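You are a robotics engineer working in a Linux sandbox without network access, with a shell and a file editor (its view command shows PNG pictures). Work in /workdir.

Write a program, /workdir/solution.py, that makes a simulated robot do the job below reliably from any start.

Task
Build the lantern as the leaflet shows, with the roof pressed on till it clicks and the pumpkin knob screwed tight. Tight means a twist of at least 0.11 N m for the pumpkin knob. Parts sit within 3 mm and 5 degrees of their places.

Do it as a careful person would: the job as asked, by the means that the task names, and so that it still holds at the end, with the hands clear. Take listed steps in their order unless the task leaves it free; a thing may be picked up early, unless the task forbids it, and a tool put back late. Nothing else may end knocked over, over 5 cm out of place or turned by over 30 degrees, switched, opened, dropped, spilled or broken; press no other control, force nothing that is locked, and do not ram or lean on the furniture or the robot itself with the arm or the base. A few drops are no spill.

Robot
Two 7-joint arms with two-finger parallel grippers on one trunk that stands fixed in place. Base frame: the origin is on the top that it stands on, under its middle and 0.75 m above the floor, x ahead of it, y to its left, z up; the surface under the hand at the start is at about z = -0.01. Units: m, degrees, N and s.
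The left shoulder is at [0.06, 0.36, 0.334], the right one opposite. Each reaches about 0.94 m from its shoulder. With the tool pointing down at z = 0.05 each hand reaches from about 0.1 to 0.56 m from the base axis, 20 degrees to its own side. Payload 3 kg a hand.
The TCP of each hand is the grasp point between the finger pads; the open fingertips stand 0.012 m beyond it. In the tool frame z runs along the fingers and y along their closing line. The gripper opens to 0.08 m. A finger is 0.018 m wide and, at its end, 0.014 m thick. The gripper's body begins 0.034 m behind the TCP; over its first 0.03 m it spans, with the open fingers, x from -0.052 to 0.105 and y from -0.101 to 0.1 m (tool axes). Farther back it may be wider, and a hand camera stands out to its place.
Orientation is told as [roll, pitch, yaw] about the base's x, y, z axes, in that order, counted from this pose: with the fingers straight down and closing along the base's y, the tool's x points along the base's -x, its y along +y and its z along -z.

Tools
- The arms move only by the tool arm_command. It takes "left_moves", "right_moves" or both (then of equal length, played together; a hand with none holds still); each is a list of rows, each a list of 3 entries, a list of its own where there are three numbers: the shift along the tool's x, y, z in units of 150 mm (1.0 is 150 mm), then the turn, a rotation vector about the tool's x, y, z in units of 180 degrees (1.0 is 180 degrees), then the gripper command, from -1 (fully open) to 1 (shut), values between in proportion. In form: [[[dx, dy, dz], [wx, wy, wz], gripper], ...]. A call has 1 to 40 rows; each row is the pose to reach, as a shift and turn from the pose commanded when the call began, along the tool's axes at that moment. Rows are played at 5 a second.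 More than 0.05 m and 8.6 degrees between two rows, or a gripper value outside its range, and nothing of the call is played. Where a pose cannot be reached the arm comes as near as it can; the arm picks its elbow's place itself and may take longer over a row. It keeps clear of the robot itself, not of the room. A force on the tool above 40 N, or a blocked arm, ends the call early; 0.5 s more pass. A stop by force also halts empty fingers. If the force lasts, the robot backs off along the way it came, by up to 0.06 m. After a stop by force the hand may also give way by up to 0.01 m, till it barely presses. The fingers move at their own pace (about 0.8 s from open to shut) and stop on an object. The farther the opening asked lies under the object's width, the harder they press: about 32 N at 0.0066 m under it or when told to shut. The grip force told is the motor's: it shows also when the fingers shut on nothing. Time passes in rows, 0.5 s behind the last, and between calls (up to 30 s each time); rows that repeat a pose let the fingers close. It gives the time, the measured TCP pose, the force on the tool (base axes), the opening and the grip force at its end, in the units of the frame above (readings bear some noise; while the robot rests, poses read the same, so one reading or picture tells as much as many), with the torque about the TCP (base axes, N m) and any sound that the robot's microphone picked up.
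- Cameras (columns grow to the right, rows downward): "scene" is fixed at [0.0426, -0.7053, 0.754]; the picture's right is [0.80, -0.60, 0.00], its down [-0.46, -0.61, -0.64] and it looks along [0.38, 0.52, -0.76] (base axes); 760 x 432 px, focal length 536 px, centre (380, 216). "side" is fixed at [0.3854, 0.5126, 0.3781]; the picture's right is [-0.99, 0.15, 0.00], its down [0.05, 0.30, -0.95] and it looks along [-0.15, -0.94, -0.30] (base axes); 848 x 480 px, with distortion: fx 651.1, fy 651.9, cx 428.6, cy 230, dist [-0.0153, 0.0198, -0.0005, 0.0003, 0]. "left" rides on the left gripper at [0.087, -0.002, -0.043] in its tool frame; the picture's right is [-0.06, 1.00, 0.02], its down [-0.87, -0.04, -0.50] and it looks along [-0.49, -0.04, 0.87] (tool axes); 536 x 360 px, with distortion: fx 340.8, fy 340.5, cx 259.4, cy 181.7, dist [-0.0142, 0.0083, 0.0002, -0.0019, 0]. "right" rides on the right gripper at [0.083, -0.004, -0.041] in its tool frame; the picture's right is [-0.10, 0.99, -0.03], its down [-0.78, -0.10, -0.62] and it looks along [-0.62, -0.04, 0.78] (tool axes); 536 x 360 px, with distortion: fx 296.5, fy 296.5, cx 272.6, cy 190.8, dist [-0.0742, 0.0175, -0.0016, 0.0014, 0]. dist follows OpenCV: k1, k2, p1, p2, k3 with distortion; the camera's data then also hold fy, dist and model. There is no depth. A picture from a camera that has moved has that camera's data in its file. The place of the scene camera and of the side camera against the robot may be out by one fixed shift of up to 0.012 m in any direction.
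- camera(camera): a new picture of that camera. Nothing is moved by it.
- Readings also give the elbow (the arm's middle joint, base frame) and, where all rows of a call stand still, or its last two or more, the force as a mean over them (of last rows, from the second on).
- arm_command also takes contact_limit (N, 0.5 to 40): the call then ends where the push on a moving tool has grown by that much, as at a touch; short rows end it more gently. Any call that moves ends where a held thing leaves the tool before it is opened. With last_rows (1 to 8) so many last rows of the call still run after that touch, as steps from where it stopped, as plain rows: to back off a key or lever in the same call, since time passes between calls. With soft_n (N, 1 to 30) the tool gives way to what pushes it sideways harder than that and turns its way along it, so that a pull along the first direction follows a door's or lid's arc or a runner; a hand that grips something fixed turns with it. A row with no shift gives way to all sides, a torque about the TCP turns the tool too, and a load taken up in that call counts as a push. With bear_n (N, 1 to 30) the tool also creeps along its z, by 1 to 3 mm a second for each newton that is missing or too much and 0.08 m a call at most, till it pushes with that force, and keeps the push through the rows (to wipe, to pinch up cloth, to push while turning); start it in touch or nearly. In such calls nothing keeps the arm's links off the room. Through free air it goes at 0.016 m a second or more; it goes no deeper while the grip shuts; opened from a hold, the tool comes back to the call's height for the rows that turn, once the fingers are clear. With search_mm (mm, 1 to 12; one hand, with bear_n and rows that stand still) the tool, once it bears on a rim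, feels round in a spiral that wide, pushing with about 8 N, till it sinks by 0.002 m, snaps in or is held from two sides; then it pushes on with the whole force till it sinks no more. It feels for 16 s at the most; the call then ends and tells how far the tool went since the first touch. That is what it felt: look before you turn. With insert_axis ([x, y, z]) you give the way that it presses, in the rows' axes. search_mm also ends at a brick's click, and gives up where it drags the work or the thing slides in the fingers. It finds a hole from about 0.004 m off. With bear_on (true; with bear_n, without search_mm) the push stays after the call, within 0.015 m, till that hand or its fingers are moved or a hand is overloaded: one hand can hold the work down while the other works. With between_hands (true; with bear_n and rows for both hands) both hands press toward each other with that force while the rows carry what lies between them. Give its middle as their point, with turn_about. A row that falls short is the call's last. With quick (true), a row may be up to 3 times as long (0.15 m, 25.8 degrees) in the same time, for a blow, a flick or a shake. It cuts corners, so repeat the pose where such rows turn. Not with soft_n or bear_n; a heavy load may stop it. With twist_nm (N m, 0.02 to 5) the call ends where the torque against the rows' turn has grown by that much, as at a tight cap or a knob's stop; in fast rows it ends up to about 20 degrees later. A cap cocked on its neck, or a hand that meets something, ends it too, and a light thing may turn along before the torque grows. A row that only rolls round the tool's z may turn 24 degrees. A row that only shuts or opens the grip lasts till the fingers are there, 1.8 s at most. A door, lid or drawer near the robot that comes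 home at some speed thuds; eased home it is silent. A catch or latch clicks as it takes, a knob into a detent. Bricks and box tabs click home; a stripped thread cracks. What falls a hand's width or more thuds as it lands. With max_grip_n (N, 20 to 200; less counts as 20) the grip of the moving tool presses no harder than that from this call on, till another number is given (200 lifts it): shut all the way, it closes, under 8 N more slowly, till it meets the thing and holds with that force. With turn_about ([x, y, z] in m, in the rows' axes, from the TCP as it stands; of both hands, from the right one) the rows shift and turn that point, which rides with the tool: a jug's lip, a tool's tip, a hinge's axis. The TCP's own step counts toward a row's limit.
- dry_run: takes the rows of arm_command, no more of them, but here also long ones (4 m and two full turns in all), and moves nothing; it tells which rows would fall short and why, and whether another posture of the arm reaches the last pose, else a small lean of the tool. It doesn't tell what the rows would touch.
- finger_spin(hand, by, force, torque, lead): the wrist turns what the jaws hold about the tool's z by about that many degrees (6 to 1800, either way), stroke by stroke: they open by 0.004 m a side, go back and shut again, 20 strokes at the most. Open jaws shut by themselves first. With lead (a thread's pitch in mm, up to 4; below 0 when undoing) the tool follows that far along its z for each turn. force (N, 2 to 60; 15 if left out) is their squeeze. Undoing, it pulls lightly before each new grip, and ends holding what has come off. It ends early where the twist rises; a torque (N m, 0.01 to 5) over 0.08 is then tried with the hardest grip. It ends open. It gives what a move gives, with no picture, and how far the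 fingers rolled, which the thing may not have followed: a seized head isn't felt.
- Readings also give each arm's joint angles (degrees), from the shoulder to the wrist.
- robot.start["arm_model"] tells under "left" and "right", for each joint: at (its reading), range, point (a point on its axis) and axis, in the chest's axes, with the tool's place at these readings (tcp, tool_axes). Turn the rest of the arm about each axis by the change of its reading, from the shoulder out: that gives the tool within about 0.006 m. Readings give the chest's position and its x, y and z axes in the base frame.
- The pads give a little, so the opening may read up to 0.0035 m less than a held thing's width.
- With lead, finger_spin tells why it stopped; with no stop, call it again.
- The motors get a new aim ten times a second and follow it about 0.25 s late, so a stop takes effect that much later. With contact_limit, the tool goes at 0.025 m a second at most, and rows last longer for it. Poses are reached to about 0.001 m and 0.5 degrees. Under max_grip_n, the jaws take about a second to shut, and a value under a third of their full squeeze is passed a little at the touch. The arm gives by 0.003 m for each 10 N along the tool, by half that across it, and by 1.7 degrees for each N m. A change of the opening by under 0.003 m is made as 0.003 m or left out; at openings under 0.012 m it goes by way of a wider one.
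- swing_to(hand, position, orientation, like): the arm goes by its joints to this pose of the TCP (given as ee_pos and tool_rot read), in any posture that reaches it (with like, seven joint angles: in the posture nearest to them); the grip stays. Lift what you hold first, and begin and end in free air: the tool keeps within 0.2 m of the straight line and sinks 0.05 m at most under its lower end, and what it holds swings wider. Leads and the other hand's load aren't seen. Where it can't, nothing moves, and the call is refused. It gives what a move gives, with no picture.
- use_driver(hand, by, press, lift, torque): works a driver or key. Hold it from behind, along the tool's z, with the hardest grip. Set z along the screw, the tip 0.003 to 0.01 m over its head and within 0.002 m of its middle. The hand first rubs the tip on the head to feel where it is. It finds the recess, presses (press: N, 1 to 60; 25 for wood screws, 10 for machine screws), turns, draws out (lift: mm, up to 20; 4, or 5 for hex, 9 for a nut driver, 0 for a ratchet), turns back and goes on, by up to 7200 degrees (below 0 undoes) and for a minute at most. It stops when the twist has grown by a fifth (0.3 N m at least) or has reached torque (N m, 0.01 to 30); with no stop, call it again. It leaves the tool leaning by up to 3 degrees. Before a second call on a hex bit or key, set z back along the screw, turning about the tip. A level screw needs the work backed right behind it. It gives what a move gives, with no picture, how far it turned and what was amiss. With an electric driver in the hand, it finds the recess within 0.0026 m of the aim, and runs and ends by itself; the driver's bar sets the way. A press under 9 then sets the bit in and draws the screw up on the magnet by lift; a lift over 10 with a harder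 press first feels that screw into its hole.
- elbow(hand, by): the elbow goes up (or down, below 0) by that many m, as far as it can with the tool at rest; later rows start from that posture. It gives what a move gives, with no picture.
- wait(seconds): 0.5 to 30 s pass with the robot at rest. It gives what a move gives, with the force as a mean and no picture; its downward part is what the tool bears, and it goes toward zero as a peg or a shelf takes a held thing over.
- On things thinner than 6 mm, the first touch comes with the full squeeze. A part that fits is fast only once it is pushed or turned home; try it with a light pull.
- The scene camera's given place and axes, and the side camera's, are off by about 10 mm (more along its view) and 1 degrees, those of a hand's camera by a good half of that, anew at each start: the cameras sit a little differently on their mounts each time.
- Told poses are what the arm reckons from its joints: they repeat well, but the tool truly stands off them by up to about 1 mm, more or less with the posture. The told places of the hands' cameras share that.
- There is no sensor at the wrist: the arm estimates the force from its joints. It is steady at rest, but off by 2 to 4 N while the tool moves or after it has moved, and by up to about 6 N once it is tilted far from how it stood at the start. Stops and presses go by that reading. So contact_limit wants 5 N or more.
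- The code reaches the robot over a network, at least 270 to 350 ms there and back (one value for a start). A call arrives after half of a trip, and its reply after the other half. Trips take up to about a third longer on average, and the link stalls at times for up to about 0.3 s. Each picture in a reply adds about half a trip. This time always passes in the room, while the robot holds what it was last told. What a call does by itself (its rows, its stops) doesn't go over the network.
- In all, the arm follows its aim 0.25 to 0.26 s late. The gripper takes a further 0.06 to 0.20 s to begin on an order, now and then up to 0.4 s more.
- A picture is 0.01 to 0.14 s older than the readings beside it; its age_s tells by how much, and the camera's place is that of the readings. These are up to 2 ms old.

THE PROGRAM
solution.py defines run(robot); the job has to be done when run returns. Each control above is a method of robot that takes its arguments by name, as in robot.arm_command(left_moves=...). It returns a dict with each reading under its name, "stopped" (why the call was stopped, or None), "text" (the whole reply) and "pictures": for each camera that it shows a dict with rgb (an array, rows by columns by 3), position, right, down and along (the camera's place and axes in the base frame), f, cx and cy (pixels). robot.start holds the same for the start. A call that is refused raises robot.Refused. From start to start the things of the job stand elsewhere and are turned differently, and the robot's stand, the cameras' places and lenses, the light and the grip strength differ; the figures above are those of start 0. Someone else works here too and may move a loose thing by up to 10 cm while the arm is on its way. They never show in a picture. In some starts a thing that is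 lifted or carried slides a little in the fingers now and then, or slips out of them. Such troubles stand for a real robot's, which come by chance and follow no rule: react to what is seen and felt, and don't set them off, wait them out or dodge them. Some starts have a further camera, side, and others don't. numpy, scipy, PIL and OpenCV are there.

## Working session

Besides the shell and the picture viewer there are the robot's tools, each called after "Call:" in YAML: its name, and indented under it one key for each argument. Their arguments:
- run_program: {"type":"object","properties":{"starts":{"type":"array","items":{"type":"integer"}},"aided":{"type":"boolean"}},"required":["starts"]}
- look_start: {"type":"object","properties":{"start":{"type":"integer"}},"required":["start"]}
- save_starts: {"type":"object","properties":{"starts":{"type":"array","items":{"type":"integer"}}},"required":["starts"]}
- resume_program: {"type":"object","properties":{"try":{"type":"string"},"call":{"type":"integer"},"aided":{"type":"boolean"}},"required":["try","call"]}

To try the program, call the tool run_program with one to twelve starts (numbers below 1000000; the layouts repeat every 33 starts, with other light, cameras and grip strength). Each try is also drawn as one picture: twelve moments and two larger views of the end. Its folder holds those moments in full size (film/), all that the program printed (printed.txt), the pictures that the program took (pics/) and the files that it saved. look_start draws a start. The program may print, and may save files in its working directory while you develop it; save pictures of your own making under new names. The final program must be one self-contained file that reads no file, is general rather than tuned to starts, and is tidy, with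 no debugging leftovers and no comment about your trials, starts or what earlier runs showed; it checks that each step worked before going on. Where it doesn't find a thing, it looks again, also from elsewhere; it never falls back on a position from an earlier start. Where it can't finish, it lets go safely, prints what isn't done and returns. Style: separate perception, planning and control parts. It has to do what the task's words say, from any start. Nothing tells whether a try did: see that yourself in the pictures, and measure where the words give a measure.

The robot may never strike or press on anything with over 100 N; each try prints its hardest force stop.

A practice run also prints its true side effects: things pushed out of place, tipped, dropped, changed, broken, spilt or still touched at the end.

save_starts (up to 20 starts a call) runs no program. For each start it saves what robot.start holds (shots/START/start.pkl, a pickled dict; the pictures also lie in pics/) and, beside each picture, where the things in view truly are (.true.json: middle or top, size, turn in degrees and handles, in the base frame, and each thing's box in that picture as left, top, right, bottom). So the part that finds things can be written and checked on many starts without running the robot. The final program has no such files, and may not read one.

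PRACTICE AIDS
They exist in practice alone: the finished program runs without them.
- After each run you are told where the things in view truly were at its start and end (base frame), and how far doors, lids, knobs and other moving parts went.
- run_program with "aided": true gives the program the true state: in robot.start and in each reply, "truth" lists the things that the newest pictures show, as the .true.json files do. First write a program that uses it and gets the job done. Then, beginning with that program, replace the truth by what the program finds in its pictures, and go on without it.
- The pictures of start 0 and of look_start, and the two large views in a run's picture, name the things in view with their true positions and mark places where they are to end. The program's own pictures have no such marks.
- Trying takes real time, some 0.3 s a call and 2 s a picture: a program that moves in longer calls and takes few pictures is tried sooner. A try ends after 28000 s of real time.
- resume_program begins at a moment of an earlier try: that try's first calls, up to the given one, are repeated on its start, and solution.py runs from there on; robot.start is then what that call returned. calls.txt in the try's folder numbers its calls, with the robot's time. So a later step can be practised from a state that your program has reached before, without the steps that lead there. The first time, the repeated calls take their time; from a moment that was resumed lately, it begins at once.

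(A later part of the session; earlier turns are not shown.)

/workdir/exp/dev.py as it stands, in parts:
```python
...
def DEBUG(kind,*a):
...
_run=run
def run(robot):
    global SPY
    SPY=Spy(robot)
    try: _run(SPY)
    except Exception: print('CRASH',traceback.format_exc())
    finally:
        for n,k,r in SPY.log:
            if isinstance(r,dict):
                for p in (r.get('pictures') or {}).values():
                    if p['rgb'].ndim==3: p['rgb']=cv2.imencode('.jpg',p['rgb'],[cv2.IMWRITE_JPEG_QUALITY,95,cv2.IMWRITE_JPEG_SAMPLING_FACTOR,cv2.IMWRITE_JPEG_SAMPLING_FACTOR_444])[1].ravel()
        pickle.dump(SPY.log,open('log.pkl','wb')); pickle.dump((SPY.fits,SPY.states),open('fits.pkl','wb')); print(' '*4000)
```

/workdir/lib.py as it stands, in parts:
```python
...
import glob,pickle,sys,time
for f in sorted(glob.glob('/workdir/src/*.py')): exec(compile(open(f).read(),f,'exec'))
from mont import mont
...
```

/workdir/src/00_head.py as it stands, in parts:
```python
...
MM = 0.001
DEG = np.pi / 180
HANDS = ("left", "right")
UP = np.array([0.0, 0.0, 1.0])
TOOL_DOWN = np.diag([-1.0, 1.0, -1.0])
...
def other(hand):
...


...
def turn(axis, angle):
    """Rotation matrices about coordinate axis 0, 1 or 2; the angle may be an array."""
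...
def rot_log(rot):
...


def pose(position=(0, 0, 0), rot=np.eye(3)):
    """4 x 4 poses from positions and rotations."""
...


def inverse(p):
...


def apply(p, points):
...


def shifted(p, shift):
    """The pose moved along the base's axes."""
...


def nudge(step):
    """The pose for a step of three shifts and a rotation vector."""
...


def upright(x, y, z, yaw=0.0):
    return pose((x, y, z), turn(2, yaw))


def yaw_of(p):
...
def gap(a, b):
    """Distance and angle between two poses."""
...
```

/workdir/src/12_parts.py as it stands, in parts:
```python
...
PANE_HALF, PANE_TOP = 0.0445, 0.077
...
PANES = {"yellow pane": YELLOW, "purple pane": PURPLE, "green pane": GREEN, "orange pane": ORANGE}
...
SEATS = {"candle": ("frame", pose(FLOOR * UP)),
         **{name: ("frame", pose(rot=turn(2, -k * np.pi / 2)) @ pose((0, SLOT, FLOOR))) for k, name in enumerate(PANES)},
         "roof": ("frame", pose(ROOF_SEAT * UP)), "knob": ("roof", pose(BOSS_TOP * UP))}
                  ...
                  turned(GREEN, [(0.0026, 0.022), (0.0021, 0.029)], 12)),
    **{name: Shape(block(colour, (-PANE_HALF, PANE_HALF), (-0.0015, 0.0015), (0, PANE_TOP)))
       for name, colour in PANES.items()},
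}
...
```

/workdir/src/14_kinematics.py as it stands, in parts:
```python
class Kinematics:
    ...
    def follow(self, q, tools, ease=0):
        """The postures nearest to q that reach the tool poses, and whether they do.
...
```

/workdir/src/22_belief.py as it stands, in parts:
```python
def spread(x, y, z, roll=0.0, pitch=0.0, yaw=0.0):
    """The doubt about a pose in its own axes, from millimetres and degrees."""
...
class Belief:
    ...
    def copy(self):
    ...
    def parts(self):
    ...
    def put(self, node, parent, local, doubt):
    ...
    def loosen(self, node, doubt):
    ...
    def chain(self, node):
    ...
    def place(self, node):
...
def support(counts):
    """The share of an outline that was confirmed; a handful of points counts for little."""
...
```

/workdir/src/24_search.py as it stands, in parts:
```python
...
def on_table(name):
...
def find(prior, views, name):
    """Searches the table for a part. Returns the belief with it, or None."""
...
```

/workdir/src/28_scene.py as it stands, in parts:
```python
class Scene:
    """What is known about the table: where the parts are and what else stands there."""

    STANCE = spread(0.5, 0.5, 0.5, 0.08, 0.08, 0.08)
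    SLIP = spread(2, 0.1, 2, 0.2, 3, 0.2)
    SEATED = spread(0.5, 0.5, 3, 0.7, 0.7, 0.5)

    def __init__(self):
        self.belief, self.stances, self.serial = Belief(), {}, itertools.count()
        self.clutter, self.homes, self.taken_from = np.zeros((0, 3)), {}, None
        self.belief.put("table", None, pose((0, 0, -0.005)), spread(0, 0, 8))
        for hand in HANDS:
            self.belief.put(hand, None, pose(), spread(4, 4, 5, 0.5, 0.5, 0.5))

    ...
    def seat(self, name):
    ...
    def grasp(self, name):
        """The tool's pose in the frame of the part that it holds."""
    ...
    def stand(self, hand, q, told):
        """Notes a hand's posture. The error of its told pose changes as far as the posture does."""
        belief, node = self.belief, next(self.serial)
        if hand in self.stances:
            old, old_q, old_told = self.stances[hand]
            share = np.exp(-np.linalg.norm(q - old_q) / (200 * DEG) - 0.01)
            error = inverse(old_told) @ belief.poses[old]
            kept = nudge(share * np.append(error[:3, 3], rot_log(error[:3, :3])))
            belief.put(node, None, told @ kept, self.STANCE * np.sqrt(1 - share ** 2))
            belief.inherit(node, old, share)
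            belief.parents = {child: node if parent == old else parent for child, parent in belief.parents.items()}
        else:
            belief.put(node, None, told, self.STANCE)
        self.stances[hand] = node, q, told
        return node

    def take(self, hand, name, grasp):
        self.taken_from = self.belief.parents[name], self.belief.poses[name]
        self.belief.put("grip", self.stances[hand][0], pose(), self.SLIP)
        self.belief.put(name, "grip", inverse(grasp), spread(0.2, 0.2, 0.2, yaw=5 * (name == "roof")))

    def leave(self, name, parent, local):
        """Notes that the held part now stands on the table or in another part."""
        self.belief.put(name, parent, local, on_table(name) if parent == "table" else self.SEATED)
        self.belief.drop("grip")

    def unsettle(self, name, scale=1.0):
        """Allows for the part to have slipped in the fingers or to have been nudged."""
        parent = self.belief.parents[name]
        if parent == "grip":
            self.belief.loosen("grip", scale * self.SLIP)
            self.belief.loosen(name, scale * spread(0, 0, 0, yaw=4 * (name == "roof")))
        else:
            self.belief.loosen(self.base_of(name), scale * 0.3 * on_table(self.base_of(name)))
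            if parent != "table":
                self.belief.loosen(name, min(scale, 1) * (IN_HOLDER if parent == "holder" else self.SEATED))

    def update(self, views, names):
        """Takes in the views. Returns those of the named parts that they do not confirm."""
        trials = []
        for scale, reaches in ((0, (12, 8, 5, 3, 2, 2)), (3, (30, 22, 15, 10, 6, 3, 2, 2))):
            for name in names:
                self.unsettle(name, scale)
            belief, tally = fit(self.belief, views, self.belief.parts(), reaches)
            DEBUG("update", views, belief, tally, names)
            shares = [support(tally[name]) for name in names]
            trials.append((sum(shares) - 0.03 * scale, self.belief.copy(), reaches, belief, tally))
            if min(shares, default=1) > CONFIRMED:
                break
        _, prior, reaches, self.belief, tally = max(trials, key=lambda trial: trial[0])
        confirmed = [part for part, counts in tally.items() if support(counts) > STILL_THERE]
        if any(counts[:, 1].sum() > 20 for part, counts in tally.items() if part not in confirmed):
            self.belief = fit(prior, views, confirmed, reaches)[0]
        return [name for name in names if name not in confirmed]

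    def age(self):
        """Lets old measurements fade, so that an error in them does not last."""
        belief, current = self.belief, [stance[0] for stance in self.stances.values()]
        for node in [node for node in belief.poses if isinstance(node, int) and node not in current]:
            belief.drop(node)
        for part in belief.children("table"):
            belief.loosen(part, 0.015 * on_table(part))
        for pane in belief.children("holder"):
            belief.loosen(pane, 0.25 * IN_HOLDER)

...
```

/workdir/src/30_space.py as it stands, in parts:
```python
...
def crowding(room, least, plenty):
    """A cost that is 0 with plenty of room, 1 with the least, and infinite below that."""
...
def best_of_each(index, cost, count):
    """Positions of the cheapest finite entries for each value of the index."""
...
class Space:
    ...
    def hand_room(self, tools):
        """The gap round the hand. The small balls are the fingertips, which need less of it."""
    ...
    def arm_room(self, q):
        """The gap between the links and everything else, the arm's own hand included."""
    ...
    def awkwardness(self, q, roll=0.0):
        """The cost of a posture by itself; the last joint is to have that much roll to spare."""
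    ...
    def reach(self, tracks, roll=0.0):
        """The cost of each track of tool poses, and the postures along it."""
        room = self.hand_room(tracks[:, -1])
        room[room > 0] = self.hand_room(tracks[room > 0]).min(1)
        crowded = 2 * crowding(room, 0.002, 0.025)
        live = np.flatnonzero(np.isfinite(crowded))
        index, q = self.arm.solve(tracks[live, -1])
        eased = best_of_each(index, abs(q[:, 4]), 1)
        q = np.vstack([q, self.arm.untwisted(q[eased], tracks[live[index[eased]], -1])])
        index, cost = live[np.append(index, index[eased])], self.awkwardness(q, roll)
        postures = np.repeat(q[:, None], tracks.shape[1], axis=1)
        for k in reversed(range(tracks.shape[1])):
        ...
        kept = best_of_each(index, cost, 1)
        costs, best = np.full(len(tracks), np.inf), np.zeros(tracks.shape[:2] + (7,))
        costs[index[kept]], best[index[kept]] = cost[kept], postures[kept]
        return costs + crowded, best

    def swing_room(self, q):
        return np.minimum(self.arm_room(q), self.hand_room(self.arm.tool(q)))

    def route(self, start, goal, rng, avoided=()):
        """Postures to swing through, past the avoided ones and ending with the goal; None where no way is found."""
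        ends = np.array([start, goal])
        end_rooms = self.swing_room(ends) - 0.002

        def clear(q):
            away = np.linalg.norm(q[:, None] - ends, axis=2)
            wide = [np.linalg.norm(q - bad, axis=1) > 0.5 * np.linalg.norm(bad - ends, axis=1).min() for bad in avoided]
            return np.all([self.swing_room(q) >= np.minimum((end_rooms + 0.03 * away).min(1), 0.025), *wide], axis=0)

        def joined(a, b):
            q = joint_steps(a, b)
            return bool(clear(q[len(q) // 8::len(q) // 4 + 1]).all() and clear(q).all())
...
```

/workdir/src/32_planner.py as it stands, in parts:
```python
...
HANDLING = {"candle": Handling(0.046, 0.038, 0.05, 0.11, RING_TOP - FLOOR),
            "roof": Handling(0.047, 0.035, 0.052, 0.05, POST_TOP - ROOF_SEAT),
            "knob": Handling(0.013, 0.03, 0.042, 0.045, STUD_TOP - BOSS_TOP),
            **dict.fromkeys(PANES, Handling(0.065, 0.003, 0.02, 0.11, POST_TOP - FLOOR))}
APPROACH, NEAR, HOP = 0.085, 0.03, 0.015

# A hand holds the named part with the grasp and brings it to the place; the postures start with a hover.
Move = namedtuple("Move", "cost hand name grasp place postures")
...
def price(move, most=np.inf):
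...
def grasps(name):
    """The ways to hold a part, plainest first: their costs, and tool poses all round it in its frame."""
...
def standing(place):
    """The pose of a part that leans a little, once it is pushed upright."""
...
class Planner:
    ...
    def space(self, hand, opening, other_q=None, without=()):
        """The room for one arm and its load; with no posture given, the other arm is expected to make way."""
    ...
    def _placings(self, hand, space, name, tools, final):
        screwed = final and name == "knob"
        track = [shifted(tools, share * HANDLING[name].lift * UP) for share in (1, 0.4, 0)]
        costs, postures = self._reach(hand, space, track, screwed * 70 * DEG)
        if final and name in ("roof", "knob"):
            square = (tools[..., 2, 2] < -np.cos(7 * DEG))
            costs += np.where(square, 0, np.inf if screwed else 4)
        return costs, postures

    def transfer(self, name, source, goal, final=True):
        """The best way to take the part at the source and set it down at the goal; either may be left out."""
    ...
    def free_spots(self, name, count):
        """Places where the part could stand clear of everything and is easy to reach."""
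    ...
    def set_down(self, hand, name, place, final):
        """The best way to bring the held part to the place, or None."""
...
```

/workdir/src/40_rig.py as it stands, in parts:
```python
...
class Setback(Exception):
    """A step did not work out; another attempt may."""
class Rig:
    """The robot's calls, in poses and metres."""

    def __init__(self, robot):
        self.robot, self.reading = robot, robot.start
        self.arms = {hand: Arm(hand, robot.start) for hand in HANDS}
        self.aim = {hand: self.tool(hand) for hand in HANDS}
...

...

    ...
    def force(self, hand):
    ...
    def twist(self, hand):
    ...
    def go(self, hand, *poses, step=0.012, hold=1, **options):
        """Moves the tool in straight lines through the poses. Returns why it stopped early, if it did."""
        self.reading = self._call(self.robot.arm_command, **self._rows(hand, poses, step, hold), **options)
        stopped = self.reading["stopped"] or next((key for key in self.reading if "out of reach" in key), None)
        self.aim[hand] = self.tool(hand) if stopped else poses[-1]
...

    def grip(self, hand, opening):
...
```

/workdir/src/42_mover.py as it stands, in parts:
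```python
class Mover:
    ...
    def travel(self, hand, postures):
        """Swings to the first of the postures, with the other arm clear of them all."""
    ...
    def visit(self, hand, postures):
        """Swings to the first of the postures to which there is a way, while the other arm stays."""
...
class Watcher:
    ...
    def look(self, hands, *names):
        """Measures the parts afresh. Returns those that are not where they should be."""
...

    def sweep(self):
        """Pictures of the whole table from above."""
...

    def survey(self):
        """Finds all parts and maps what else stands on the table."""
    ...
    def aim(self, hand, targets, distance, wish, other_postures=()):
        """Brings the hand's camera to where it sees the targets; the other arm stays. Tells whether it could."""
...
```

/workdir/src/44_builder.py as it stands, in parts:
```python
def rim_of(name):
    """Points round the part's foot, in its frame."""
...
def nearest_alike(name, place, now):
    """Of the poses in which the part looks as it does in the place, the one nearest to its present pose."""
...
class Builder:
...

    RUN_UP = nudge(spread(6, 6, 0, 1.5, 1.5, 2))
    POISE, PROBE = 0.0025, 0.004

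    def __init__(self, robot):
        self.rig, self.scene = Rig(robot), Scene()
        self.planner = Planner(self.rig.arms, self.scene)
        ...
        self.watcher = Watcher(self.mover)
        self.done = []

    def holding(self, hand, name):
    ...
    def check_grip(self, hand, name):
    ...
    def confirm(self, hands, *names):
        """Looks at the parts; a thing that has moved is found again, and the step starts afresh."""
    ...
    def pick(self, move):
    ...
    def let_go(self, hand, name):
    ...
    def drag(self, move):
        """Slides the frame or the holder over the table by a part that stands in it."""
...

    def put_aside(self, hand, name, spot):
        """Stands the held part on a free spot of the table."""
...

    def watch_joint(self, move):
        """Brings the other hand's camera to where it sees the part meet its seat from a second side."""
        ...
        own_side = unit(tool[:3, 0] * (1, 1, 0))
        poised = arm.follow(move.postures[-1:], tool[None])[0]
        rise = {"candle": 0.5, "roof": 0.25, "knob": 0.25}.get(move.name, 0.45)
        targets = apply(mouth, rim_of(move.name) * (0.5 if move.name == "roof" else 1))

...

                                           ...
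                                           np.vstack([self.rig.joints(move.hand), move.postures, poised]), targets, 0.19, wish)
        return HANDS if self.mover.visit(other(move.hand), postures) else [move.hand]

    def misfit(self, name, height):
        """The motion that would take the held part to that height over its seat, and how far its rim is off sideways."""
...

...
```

```bash
cd /workdir && cat > ed.py <<'E'
import glob
def _find(a):
    hits=[f for f in glob.glob('/workdir/src/*.py')+['/workdir/exp/dev.py'] for _ in range(open(f).read().count(a))]
    if len(hits)!=1: print('EDIT FAILED',len(hits),repr(a[:90])); return None,None
    return hits[0],open(hits[0]).read()
def sub(a,b):
    f,s=_find(a)
    if f: open(f,'w').write(s.replace(a,b))
def span(a,z,b):
    f,s=_find(a)
    if f:
        i=s.index(a); j=s.find(z,i+1) if z else len(s)
        if j<0: print('EDIT FAILED end',repr(z)); open('/tmp/lost.txt','w').write(b); return
        open(f,'w').write(s[:i]+b+s[j:])
    else: open('/tmp/lost.txt','w').write(b)
E
python3 - <<'E'
from ed import *
sub("(0, PANE_TOP)))\n","(0, PANE_TOP), gloss=16 * DEG))\n")
sub("    SLIP = spread(2, 0.1, 2, 0.2, 3, 0.2)\n","    GRIP = spread(0.5, 0.1, 0.5, 0.15, 0.5, 0.15)\n")
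sub('''pose(), self.SLIP)
        self.belief.put(name, "grip", inverse(grasp), spread(0.2, 0.2, 0.2, yaw=5 * (name == "roof")))''','''pose(), self.GRIP)
        self.belief.put(name, "grip", inverse(grasp), np.zeros(6))
        self.unsettle(name)''')
sub('scale * self.SLIP)','scale * spread(2, 0, 2, pitch=0.3 if name == "knob" else 3))')
sub('''            shares = [support(tally[name]) for name in names]
''','''            names = [name for name in names if belief.parents[name] != "grip" or tally[name][:, 1].sum() > 12]
            shares = [support(tally[name]) for name in names]
''')
sub('''Returns those of the named parts that they do not confirm."""''','''Returns those of the named parts that they do not confirm; fingers may hide a held one."""''')
sub('''    def age(self):''','''    def turned_along(self, views, angle):
        """Follows the frame, which may have turned by up to that angle. Returns how far it did."""
        before, trials = self.belief.poses["frame"], []
        group = [part for part in self.belief.parts() if "frame" in self.belief.chain(part)]
        for guess in np.linspace(0, angle, int(abs(angle) / (8 * DEG)) + 2):
            prior = self.belief.copy()
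            prior.poses["frame"] = before @ pose(rot=turn(2, guess))
            prior.loosen("frame", 0.3 * on_table("frame"))
            belief, tally = fit(prior, views, group, (12, 8, 5, 3, 2, 2))
            trials.append((support(np.vstack(list(tally.values()))), belief))
            DEBUG("update", views, belief, tally, [])
            if trials[-1][0] > 0.7:
                break
        self.belief = max(trials, key=lambda trial: trial[0])[1]
        return yaw_of(inverse(before) @ self.belief.poses["frame"])

    def age(self):''')
span("        postures = np.repeat(q[:, None], tracks.shape[1], axis=1)","    def swing_room","""        costs, best = np.full(len(tracks), np.inf), np.zeros(tracks.shape[:2] + (7,))
        plain, rest = best_of_each(index, cost, 14), best_of_each(index, cost, 200)
        for tried in (plain, np.setdiff1d(rest, plain)[::2]):
            tried = tried[np.isinf(costs[index[tried]])]
            found, costs[found], best[found] = self._trace(tracks, index[tried], q[tried], roll)
        return costs + crowded, best

    def _trace(self, tracks, index, q, roll):
        \"\"\"Follows the tracks back from postures at their ends: the index, cost and postures of the best for each.\"\"\"
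        postures, cost = np.repeat(q[:, None], tracks.shape[1], axis=1), np.zeros(len(q))
        for k in reversed(range(tracks.shape[1])):
            q, reached = self.arm.follow(postures[:, k], tracks[index, k])
            here = self.awkwardness(q, roll) + crowding(self.arm_room(q), 0.012, self.PLENTY)
            postures[:, :k + 1], cost = q[:, None], np.maximum(cost, np.where(reached, here, np.inf))
            kept = best_of_each(index, cost, 6 if k else 1)
            index, cost, postures = index[kept], cost[kept], postures[kept]
        return index, cost, postures

""")
sub('''            costs += np.where(square, 0, np.inf if screwed else 4)
''','''            costs += np.where(square, 0, np.inf if screwed else 4)
        if screwed:
            costs += crowding(space.hand_room(tools[..., None, :, :] @ pose(rot=turn(2, STROKE))).min(-1), 0.003, 0.025)
''')
sub("screwed * 70 * DEG)","screwed * (STROKE[0] + 10 * DEG))")
sub("APPROACH, NEAR, HOP = 0.085, 0.03, 0.015\n","APPROACH, NEAR, HOP = 0.085, 0.03, 0.015\nSTROKE, LEAD = np.linspace(60, -60, 7) * DEG, MM / (2 * np.pi)  # the knob's turn for each grip, and its thread\n")
span("    def put_aside(self","    def watch_joint",'''    def put_aside(self, hand, name):
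        """Stands the held part on a free spot of the table."""
        rig, scene = self.rig, self.scene
        moves = (self.planner.set_down(hand, name, spot, False) for spot in self.stopovers + self.planner.free_spots(name, 8))
        move = next(filter(None, moves), None)
        if move is None:
            raise Setback(f"the {name} cannot be set down")
        self.stopovers = []
        self.mover.travel(hand, move.postures)
        self.check_grip(hand, name)
        scene.unsettle(name)
        self.watcher.look([hand], name)
        tool = move.place @ scene.grasp(name)
        if not rig.go(hand, shifted(tool, 0.02 * UP), shifted(tool, 0.005 * UP), step=0.005, contact_limit=10):
            rig.go(hand, tool, step=0.001, contact_limit=10)
        scene.leave(name, "table", inverse(scene.belief.place("table")) @ move.place)
        self.let_go(hand, name)

''')
sub("""        poised = arm.follow(move.postures[-1:], tool[None])[0]
""","""        poised = arm.follow(move.postures[-1:], tool[None])[0] + np.outer(STROKE if move.name == "knob" else 0, np.eye(7)[6])
""")
span("    def misfit(self","def run(robot)",'''    def misfit(self, name, height=0.0, offset=pose()):
        """The pose at that height over the part's seat, and the way from the rim of its foot to there."""
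        now = self.scene.belief.place(name)
        goal = nearest_alike(name, shifted(self.scene.seat(name) @ offset, height * UP), now)
        return goal, apply(goal, rim_of(name)) - apply(now, rim_of(name))

    def heights(self, name):
        """How high the rim of the part's foot is over its seat."""
        return -self.misfit(name)[1][:, 2]

    def seated(self, name):
        distance, angle = gap(self.misfit(name)[0], self.scene.belief.place(name))
        return distance < 0.0025 and angle < 4.5 * DEG

    def review(self, hand, name, eyes, slip):
        """Measures the held part and the one that takes it afresh."""
        self.check_grip(hand, name)
        self.scene.unsettle(name, slip)
        self.scene.unsettle(SEATS[name][0], 0.2 * slip)
        self.confirm(eyes, name, SEATS[name][0])

    def line_up(self, hand, name, eyes, offset):
        """Poises the part just over its seat. Each try runs up the same way, so that the joints' friction repeats."""
        rig, height = self.rig, HANDLING[name].entry + self.POISE
        for attempt in range(7):
            goal, off = self.misfit(name, height + 0.004 * (attempt == 0), offset)
            DEBUG("misfit", name, off)
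            if attempt > 1 and np.hypot(*off.T[:2]).max() < (0.16 + 0.03 * attempt) * MM and abs(off[:, 2]).max() < MM:
                return
            tool = goal @ inverse(self.scene.belief.place(name)) @ rig.aim[hand]
            tool = blend(rig.aim[hand], tool, 1 if attempt < 2 or abs(off).max() > 1.5 * MM else 0.65)
            rig.go(hand, shifted(tool @ self.RUN_UP, 0.016 * UP), shifted(tool, 0.008 * UP), tool, step=0.005, hold=2)
            self.review(hand, name, eyes, 0.1)

    def sink(self, hand, name, height, **options):
        return self.rig.go(hand, shifted(self.rig.aim[hand], (height - self.heights(name).mean()) * UP), **options)

    def insert(self, hand, name, eyes):
        """Brings the held part into its seat. Later tries aim a little to the sides."""
        rig, entry = self.rig, HANDLING[name].entry
        drive_home = {"roof": self.press, "knob": self.start_thread}.get(name, self.lower)
        for offset in self.AIMS:
            self.line_up(hand, name, eyes, offset)
            poised = rig.aim[hand]
            self.sink(hand, name, entry - self.PROBE, step=0.002, hold=2)
            self.review(hand, name, eyes, 0.5)
            DEBUG("depth", name, self.misfit(name, entry)[1])
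            if self.heights(name).max() < entry - 1.5 * MM and drive_home(hand, name, eyes):
                return
            rig.go(hand, shifted(poised, 0.004 * UP), step=0.004)
            self.review(hand, name, eyes, 1)
        raise Setback(f"the {name} does not go into its seat")

    def lower(self, hand, name, eyes):
        """Slides the part down its seat. Tells whether it got there."""
        for _ in range(4):
            before = self.heights(name).mean()
            if not self.sink(hand, name, 0.7 * MM, step=0.004, contact_limit=14):
                return True
            self.review(hand, name, eyes, 1)
            if self.heights(name).mean() > before - 0.003:
                break
        return self.heights(name).max() < 0.002

    def press(self, hand, name, eyes):
        """Presses the roof on, harder and harder. Tells whether it clicked."""
        rig = self.rig
        seated = shifted(rig.aim[hand], -self.heights(name).mean() * UP)
        for depth in np.arange(0.002, 0.016, 0.002):
            if rig.go(hand, shifted(seated, -depth * UP), step=0.002, hold=2) or rig.clicked:
                break
        rig.go(hand, shifted(rig.aim[hand], rig.force(hand)[2] * rig.GIVE * UP), step=0.003)
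        return rig.clicked

    def start_thread(self, hand, name, eyes):
        """Gives the knob its first turn."""
        axis = pose(self.scene.belief.place(name)[:3, 3])
        return not self.rig.go(hand, axis @ pose(rot=turn(2, STROKE[-1])) @ inverse(axis) @ self.rig.aim[hand])

    def stroke(self, hand, name, middle, eyes):
        """Turns the knob on by one grip. If watched, it goes in steps and tells whether the lantern turned along."""
        rig, heights = self.rig, self.heights(name).mean() + LEAD * (STROKE - STROKE[0])
        tools = pose(self.scene.seat(name)[:3, 3] + np.outer(heights, UP), turn(2, STROKE)) @ middle
        rig.grip(hand, HANDLING[name].opening)
        rig.go(hand, tools[0])
        rig.grip(hand, 0)
        if not self.holding(hand, name):
            raise Setback(f"the {name} came off its stud")
        for tool in tools[1:] if eyes else tools[-1:]:
            rig.go(hand, tool, hold=2)
            if eyes and self.watcher.turned_along(eyes, STROKE[1] - STROKE[0]) < -3 * DEG:
                return True
        return False

    def screw(self, hand, name, eyes):
        """Runs the knob down and on until the whole lantern turns with it.

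        The table holds the lantern with two to three times the twist that is asked for.
        """
        rig, scene = self.rig, self.scene
        middle = upright(0, 0, 0, yaw_of(rig.aim[hand] @ pose(rot=TOOL_DOWN)) - STROKE[-1]) @ grasps(name)[1][0, 0]
        for _ in range(32):
            near = self.heights(name).mean() < 2.2 * MM
            if self.stroke(hand, name, middle, eyes[-1:] if near else ()):
                return
            scene.belief.loosen(name, spread(0.1, 0.1, 0.4))
            self.watcher.look(eyes, name)
            DEBUG("depth", name, self.misfit(name)[1])
        raise Setback("the knob does not get tight")

    def fit(self, move):
        """Takes the held part to its seat and leaves it there."""
        scene, hand, name = self.scene, move.hand, move.name
        carrier, local = SEATS[name]
        self.mover.travel(hand, move.postures)
        eyes = self.watch_joint(move)
        self.review(hand, name, eyes, 1)
        self.insert(hand, name, eyes)
        scene.leave(name, carrier, shifted(local, self.heights(name).mean() * (name == "knob") * UP))
        if name == "knob":
            self.screw(hand, name, eyes)
        self.let_go(hand, name)
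        self.confirm(eyes, name)
        DEBUG("seated", name, self.misfit(name)[1])
        if not self.seated(name):
            raise Setback(f"the {name} is not seated")
        self.done.append(name)

    def advance(self, name):
        """Does the next thing that brings the part nearer to its seat."""
        scene, planner = self.scene, self.planner
        hand = next(filter(scene.held, HANDS), None)
        if hand:
            move = None if self.stopovers else planner.set_down(hand, name, scene.seat(name), True)
            return self.fit(move) if move else self.put_aside(hand, name)
        shove = planner.shove(name)
        if shove:
            return self.drag(shove)
        move = planner.transfer(name, standing(scene.belief.place(name)), scene.seat(name))
        relay = planner.relay(name) if price(move) > 4 and name not in PANES else None
        DEBUG("plan", name, move, relay)
        self.stopovers = [relay.place] if price(relay) + 1 < price(move) else []
        if not (move or relay):
            raise Setback(f"neither hand can get the {name} to its seat")
        return self.pick(relay if self.stopovers else move)

    def build(self):
        for hand in HANDS:
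            tool = self.rig.aim[hand]
            self.rig.go(hand, shifted(tool, max(0.42 - tool[2, 3], 0) * UP), step=0.03)
        self.watcher.survey()
        for name in SEATS:
            setbacks = 0
            while name not in self.done:
                DEBUG("step", name, self)
                try:
                    self.advance(name)
                except Setback as setback:
                    print("Setback:", setback)
                    setbacks += 1 + 3 * ("into its seat" in str(setback) or "neither" in str(setback))
                    if setbacks > 5 or "to be found" in str(setback):
                        return


''')
sub("    POISE, PROBE = 0.0025, 0.004\n","""    POISE, PROBE = 0.0025, 0.004
    AIMS = [nudge(spread(x, y, 0, yaw=yaw)) for x, y, yaw in
            ((0, 0, 0), (0, 0, 0), (0, 0.5, 0), (0, -0.5, 0), (0.7, 0, 0), (-0.7, 0, 0), (0, 0, 0.8), (0, 0, -0.8))]
""")
sub("        self.done = []\n","        self.done, self.stopovers = [], []\n")
sub("return HANDS if self.mover.visit(other(move.hand), postures) else [move.hand]","return [move.hand] + [other(move.hand)] * self.mover.visit(other(move.hand), postures)")
sub('def upright(x','''def blend(a, b, share):
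    """The pose that share of the way from a to b."""
    step = inverse(a) @ b
    return a @ nudge(share * np.append(step[:3, 3], rot_log(step[:3, :3])))


def upright(x''')
sub('''            error = inverse(old_told) @ belief.poses[old]
            kept = nudge(share * np.append(error[:3, 3], rot_log(error[:3, :3])))
''','''            kept = blend(pose(), inverse(old_told) @ belief.poses[old], share)
''')
sub('''poses and metres."""

''','''poses and metres."""

    GIVE = 0.0003  # metres for each newton along the tool

''')
sub("self.robot, self.reading = robot, robot.start","self.robot, self.reading, self.clicked = robot, robot.start, False")
sub('''        stopped = self.reading["stopped"] or''','''        self.clicked |= any(sound in str(self.reading.get("heard")) for sound in ("snap", "click"))
        stopped = self.reading["stopped"] or''')
sub('''    def sweep(self):''','''    def turned_along(self, hands, angle):
        views = self.views(*hands)
        self.scene.age()
        return self.scene.turned_along(views, angle)

    def sweep(self):''')
sub('''on_table(name) if parent == "table" else self.SEATED)''','''on_table(name) if parent == "table" else self.SEATED / (1 + 2 * (name == "knob")))''')
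E
./mk exp/dev.py; ./p5 0 20
```

```text
0 56s L4.5 t-35 q129>>L0.0 | L1.6 | L2.2 t-10 | L0.7 | L0.7 | L6.1 t-20 | R2.7 t36>>L0.7
20 47s L2.5 t15 q43 | L1.6 | L2.2 t-10 | L0.7 | L5.4 t30 s15 | R4.3 t20>>L3.1 q121 | R7.7 t-18 q-129>>L0.7
```

```bash
cd /workdir && python3 - <<'E'
from ed import *
span("    def stroke(self","    def fit(self",'''    def stroke(self, hand, name, eyes, middle):
        """Turns the knob on by one grip, in short steps near its seat. Tells whether the lantern turned along."""
        rig, scene, height = self.rig, self.scene, max(self.heights(name).mean(), 0)
        angles = STROKE if height < 2.2 * MM else STROKE[[0, -1]]
        heights = height + LEAD * (angles - angles[0]) * (4 if height > 4.8 * MM else 1)
        tools = pose(scene.seat(name)[:3, 3] + np.outer(heights, UP), turn(2, angles)) @ middle
        rig.grip(hand, HANDLING[name].opening)
        rig.go(hand, tools[0])
        rig.grip(hand, 0)
        if not self.holding(hand, name):
            raise Setback(f"the {name} came off its stud")
        for tool, angle in zip(tools[1:], np.diff(angles)):
            rig.go(hand, tool, hold=2)
            scene.lower(name, -LEAD * angle)
            along = scene.turned_along(self.watcher.views(*eyes), angle)
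            DEBUG("stroke", self.heights(name)[:1], round(along / DEG, 1), rig.twist(hand))
            if along < -3 * DEG:
                return True
        return False

    def screw(self, hand, name, eyes):
        """Runs the knob down and on until the whole lantern turns with it, or the fingers slip round it.

        Either takes at least twice the twist that is asked for.
        """
        yaw = yaw_of(self.rig.aim[hand] @ pose(rot=TOOL_DOWN)) - STROKE[-1]
        middle = upright(0, 0, 0, yaw) @ grasps(name)[1][0, 0]
        if not any(self.stroke(hand, name, eyes, middle) for _ in range(28)) and self.heights(name).mean() > 1.5 * MM:
            raise Setback("the knob does not run down")

''')
span("    def turned_along(self, hands","    def sweep","")
sub('''    def turned_along(self, views, angle):
        """Follows the frame, which may have turned by up to that angle. Returns how far it did."""
''','''    def lower(self, name, depth):
        """Notes that the part should have sunk by that much."""
        self.belief.poses[name] = shifted(self.belief.poses[name], -depth * UP)
        self.belief.loosen(name, np.pad((0.2, 0.2, 0.7), (0, 3)) * depth)

    def turned_along(self, views, angle):
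        """Follows the frame, which may have turned by up to that angle. Returns how far it did."""
        self.age()
''')
sub('''        rig = self.rig
        seated = shifted(''','''        rig = self.rig
        rig.clicked = False
        seated = shifted(''')
E
./mk exp/dev.py; rm -rf runs/00* runs/01[0134-8]*/pics
```

```text
(no output)
```

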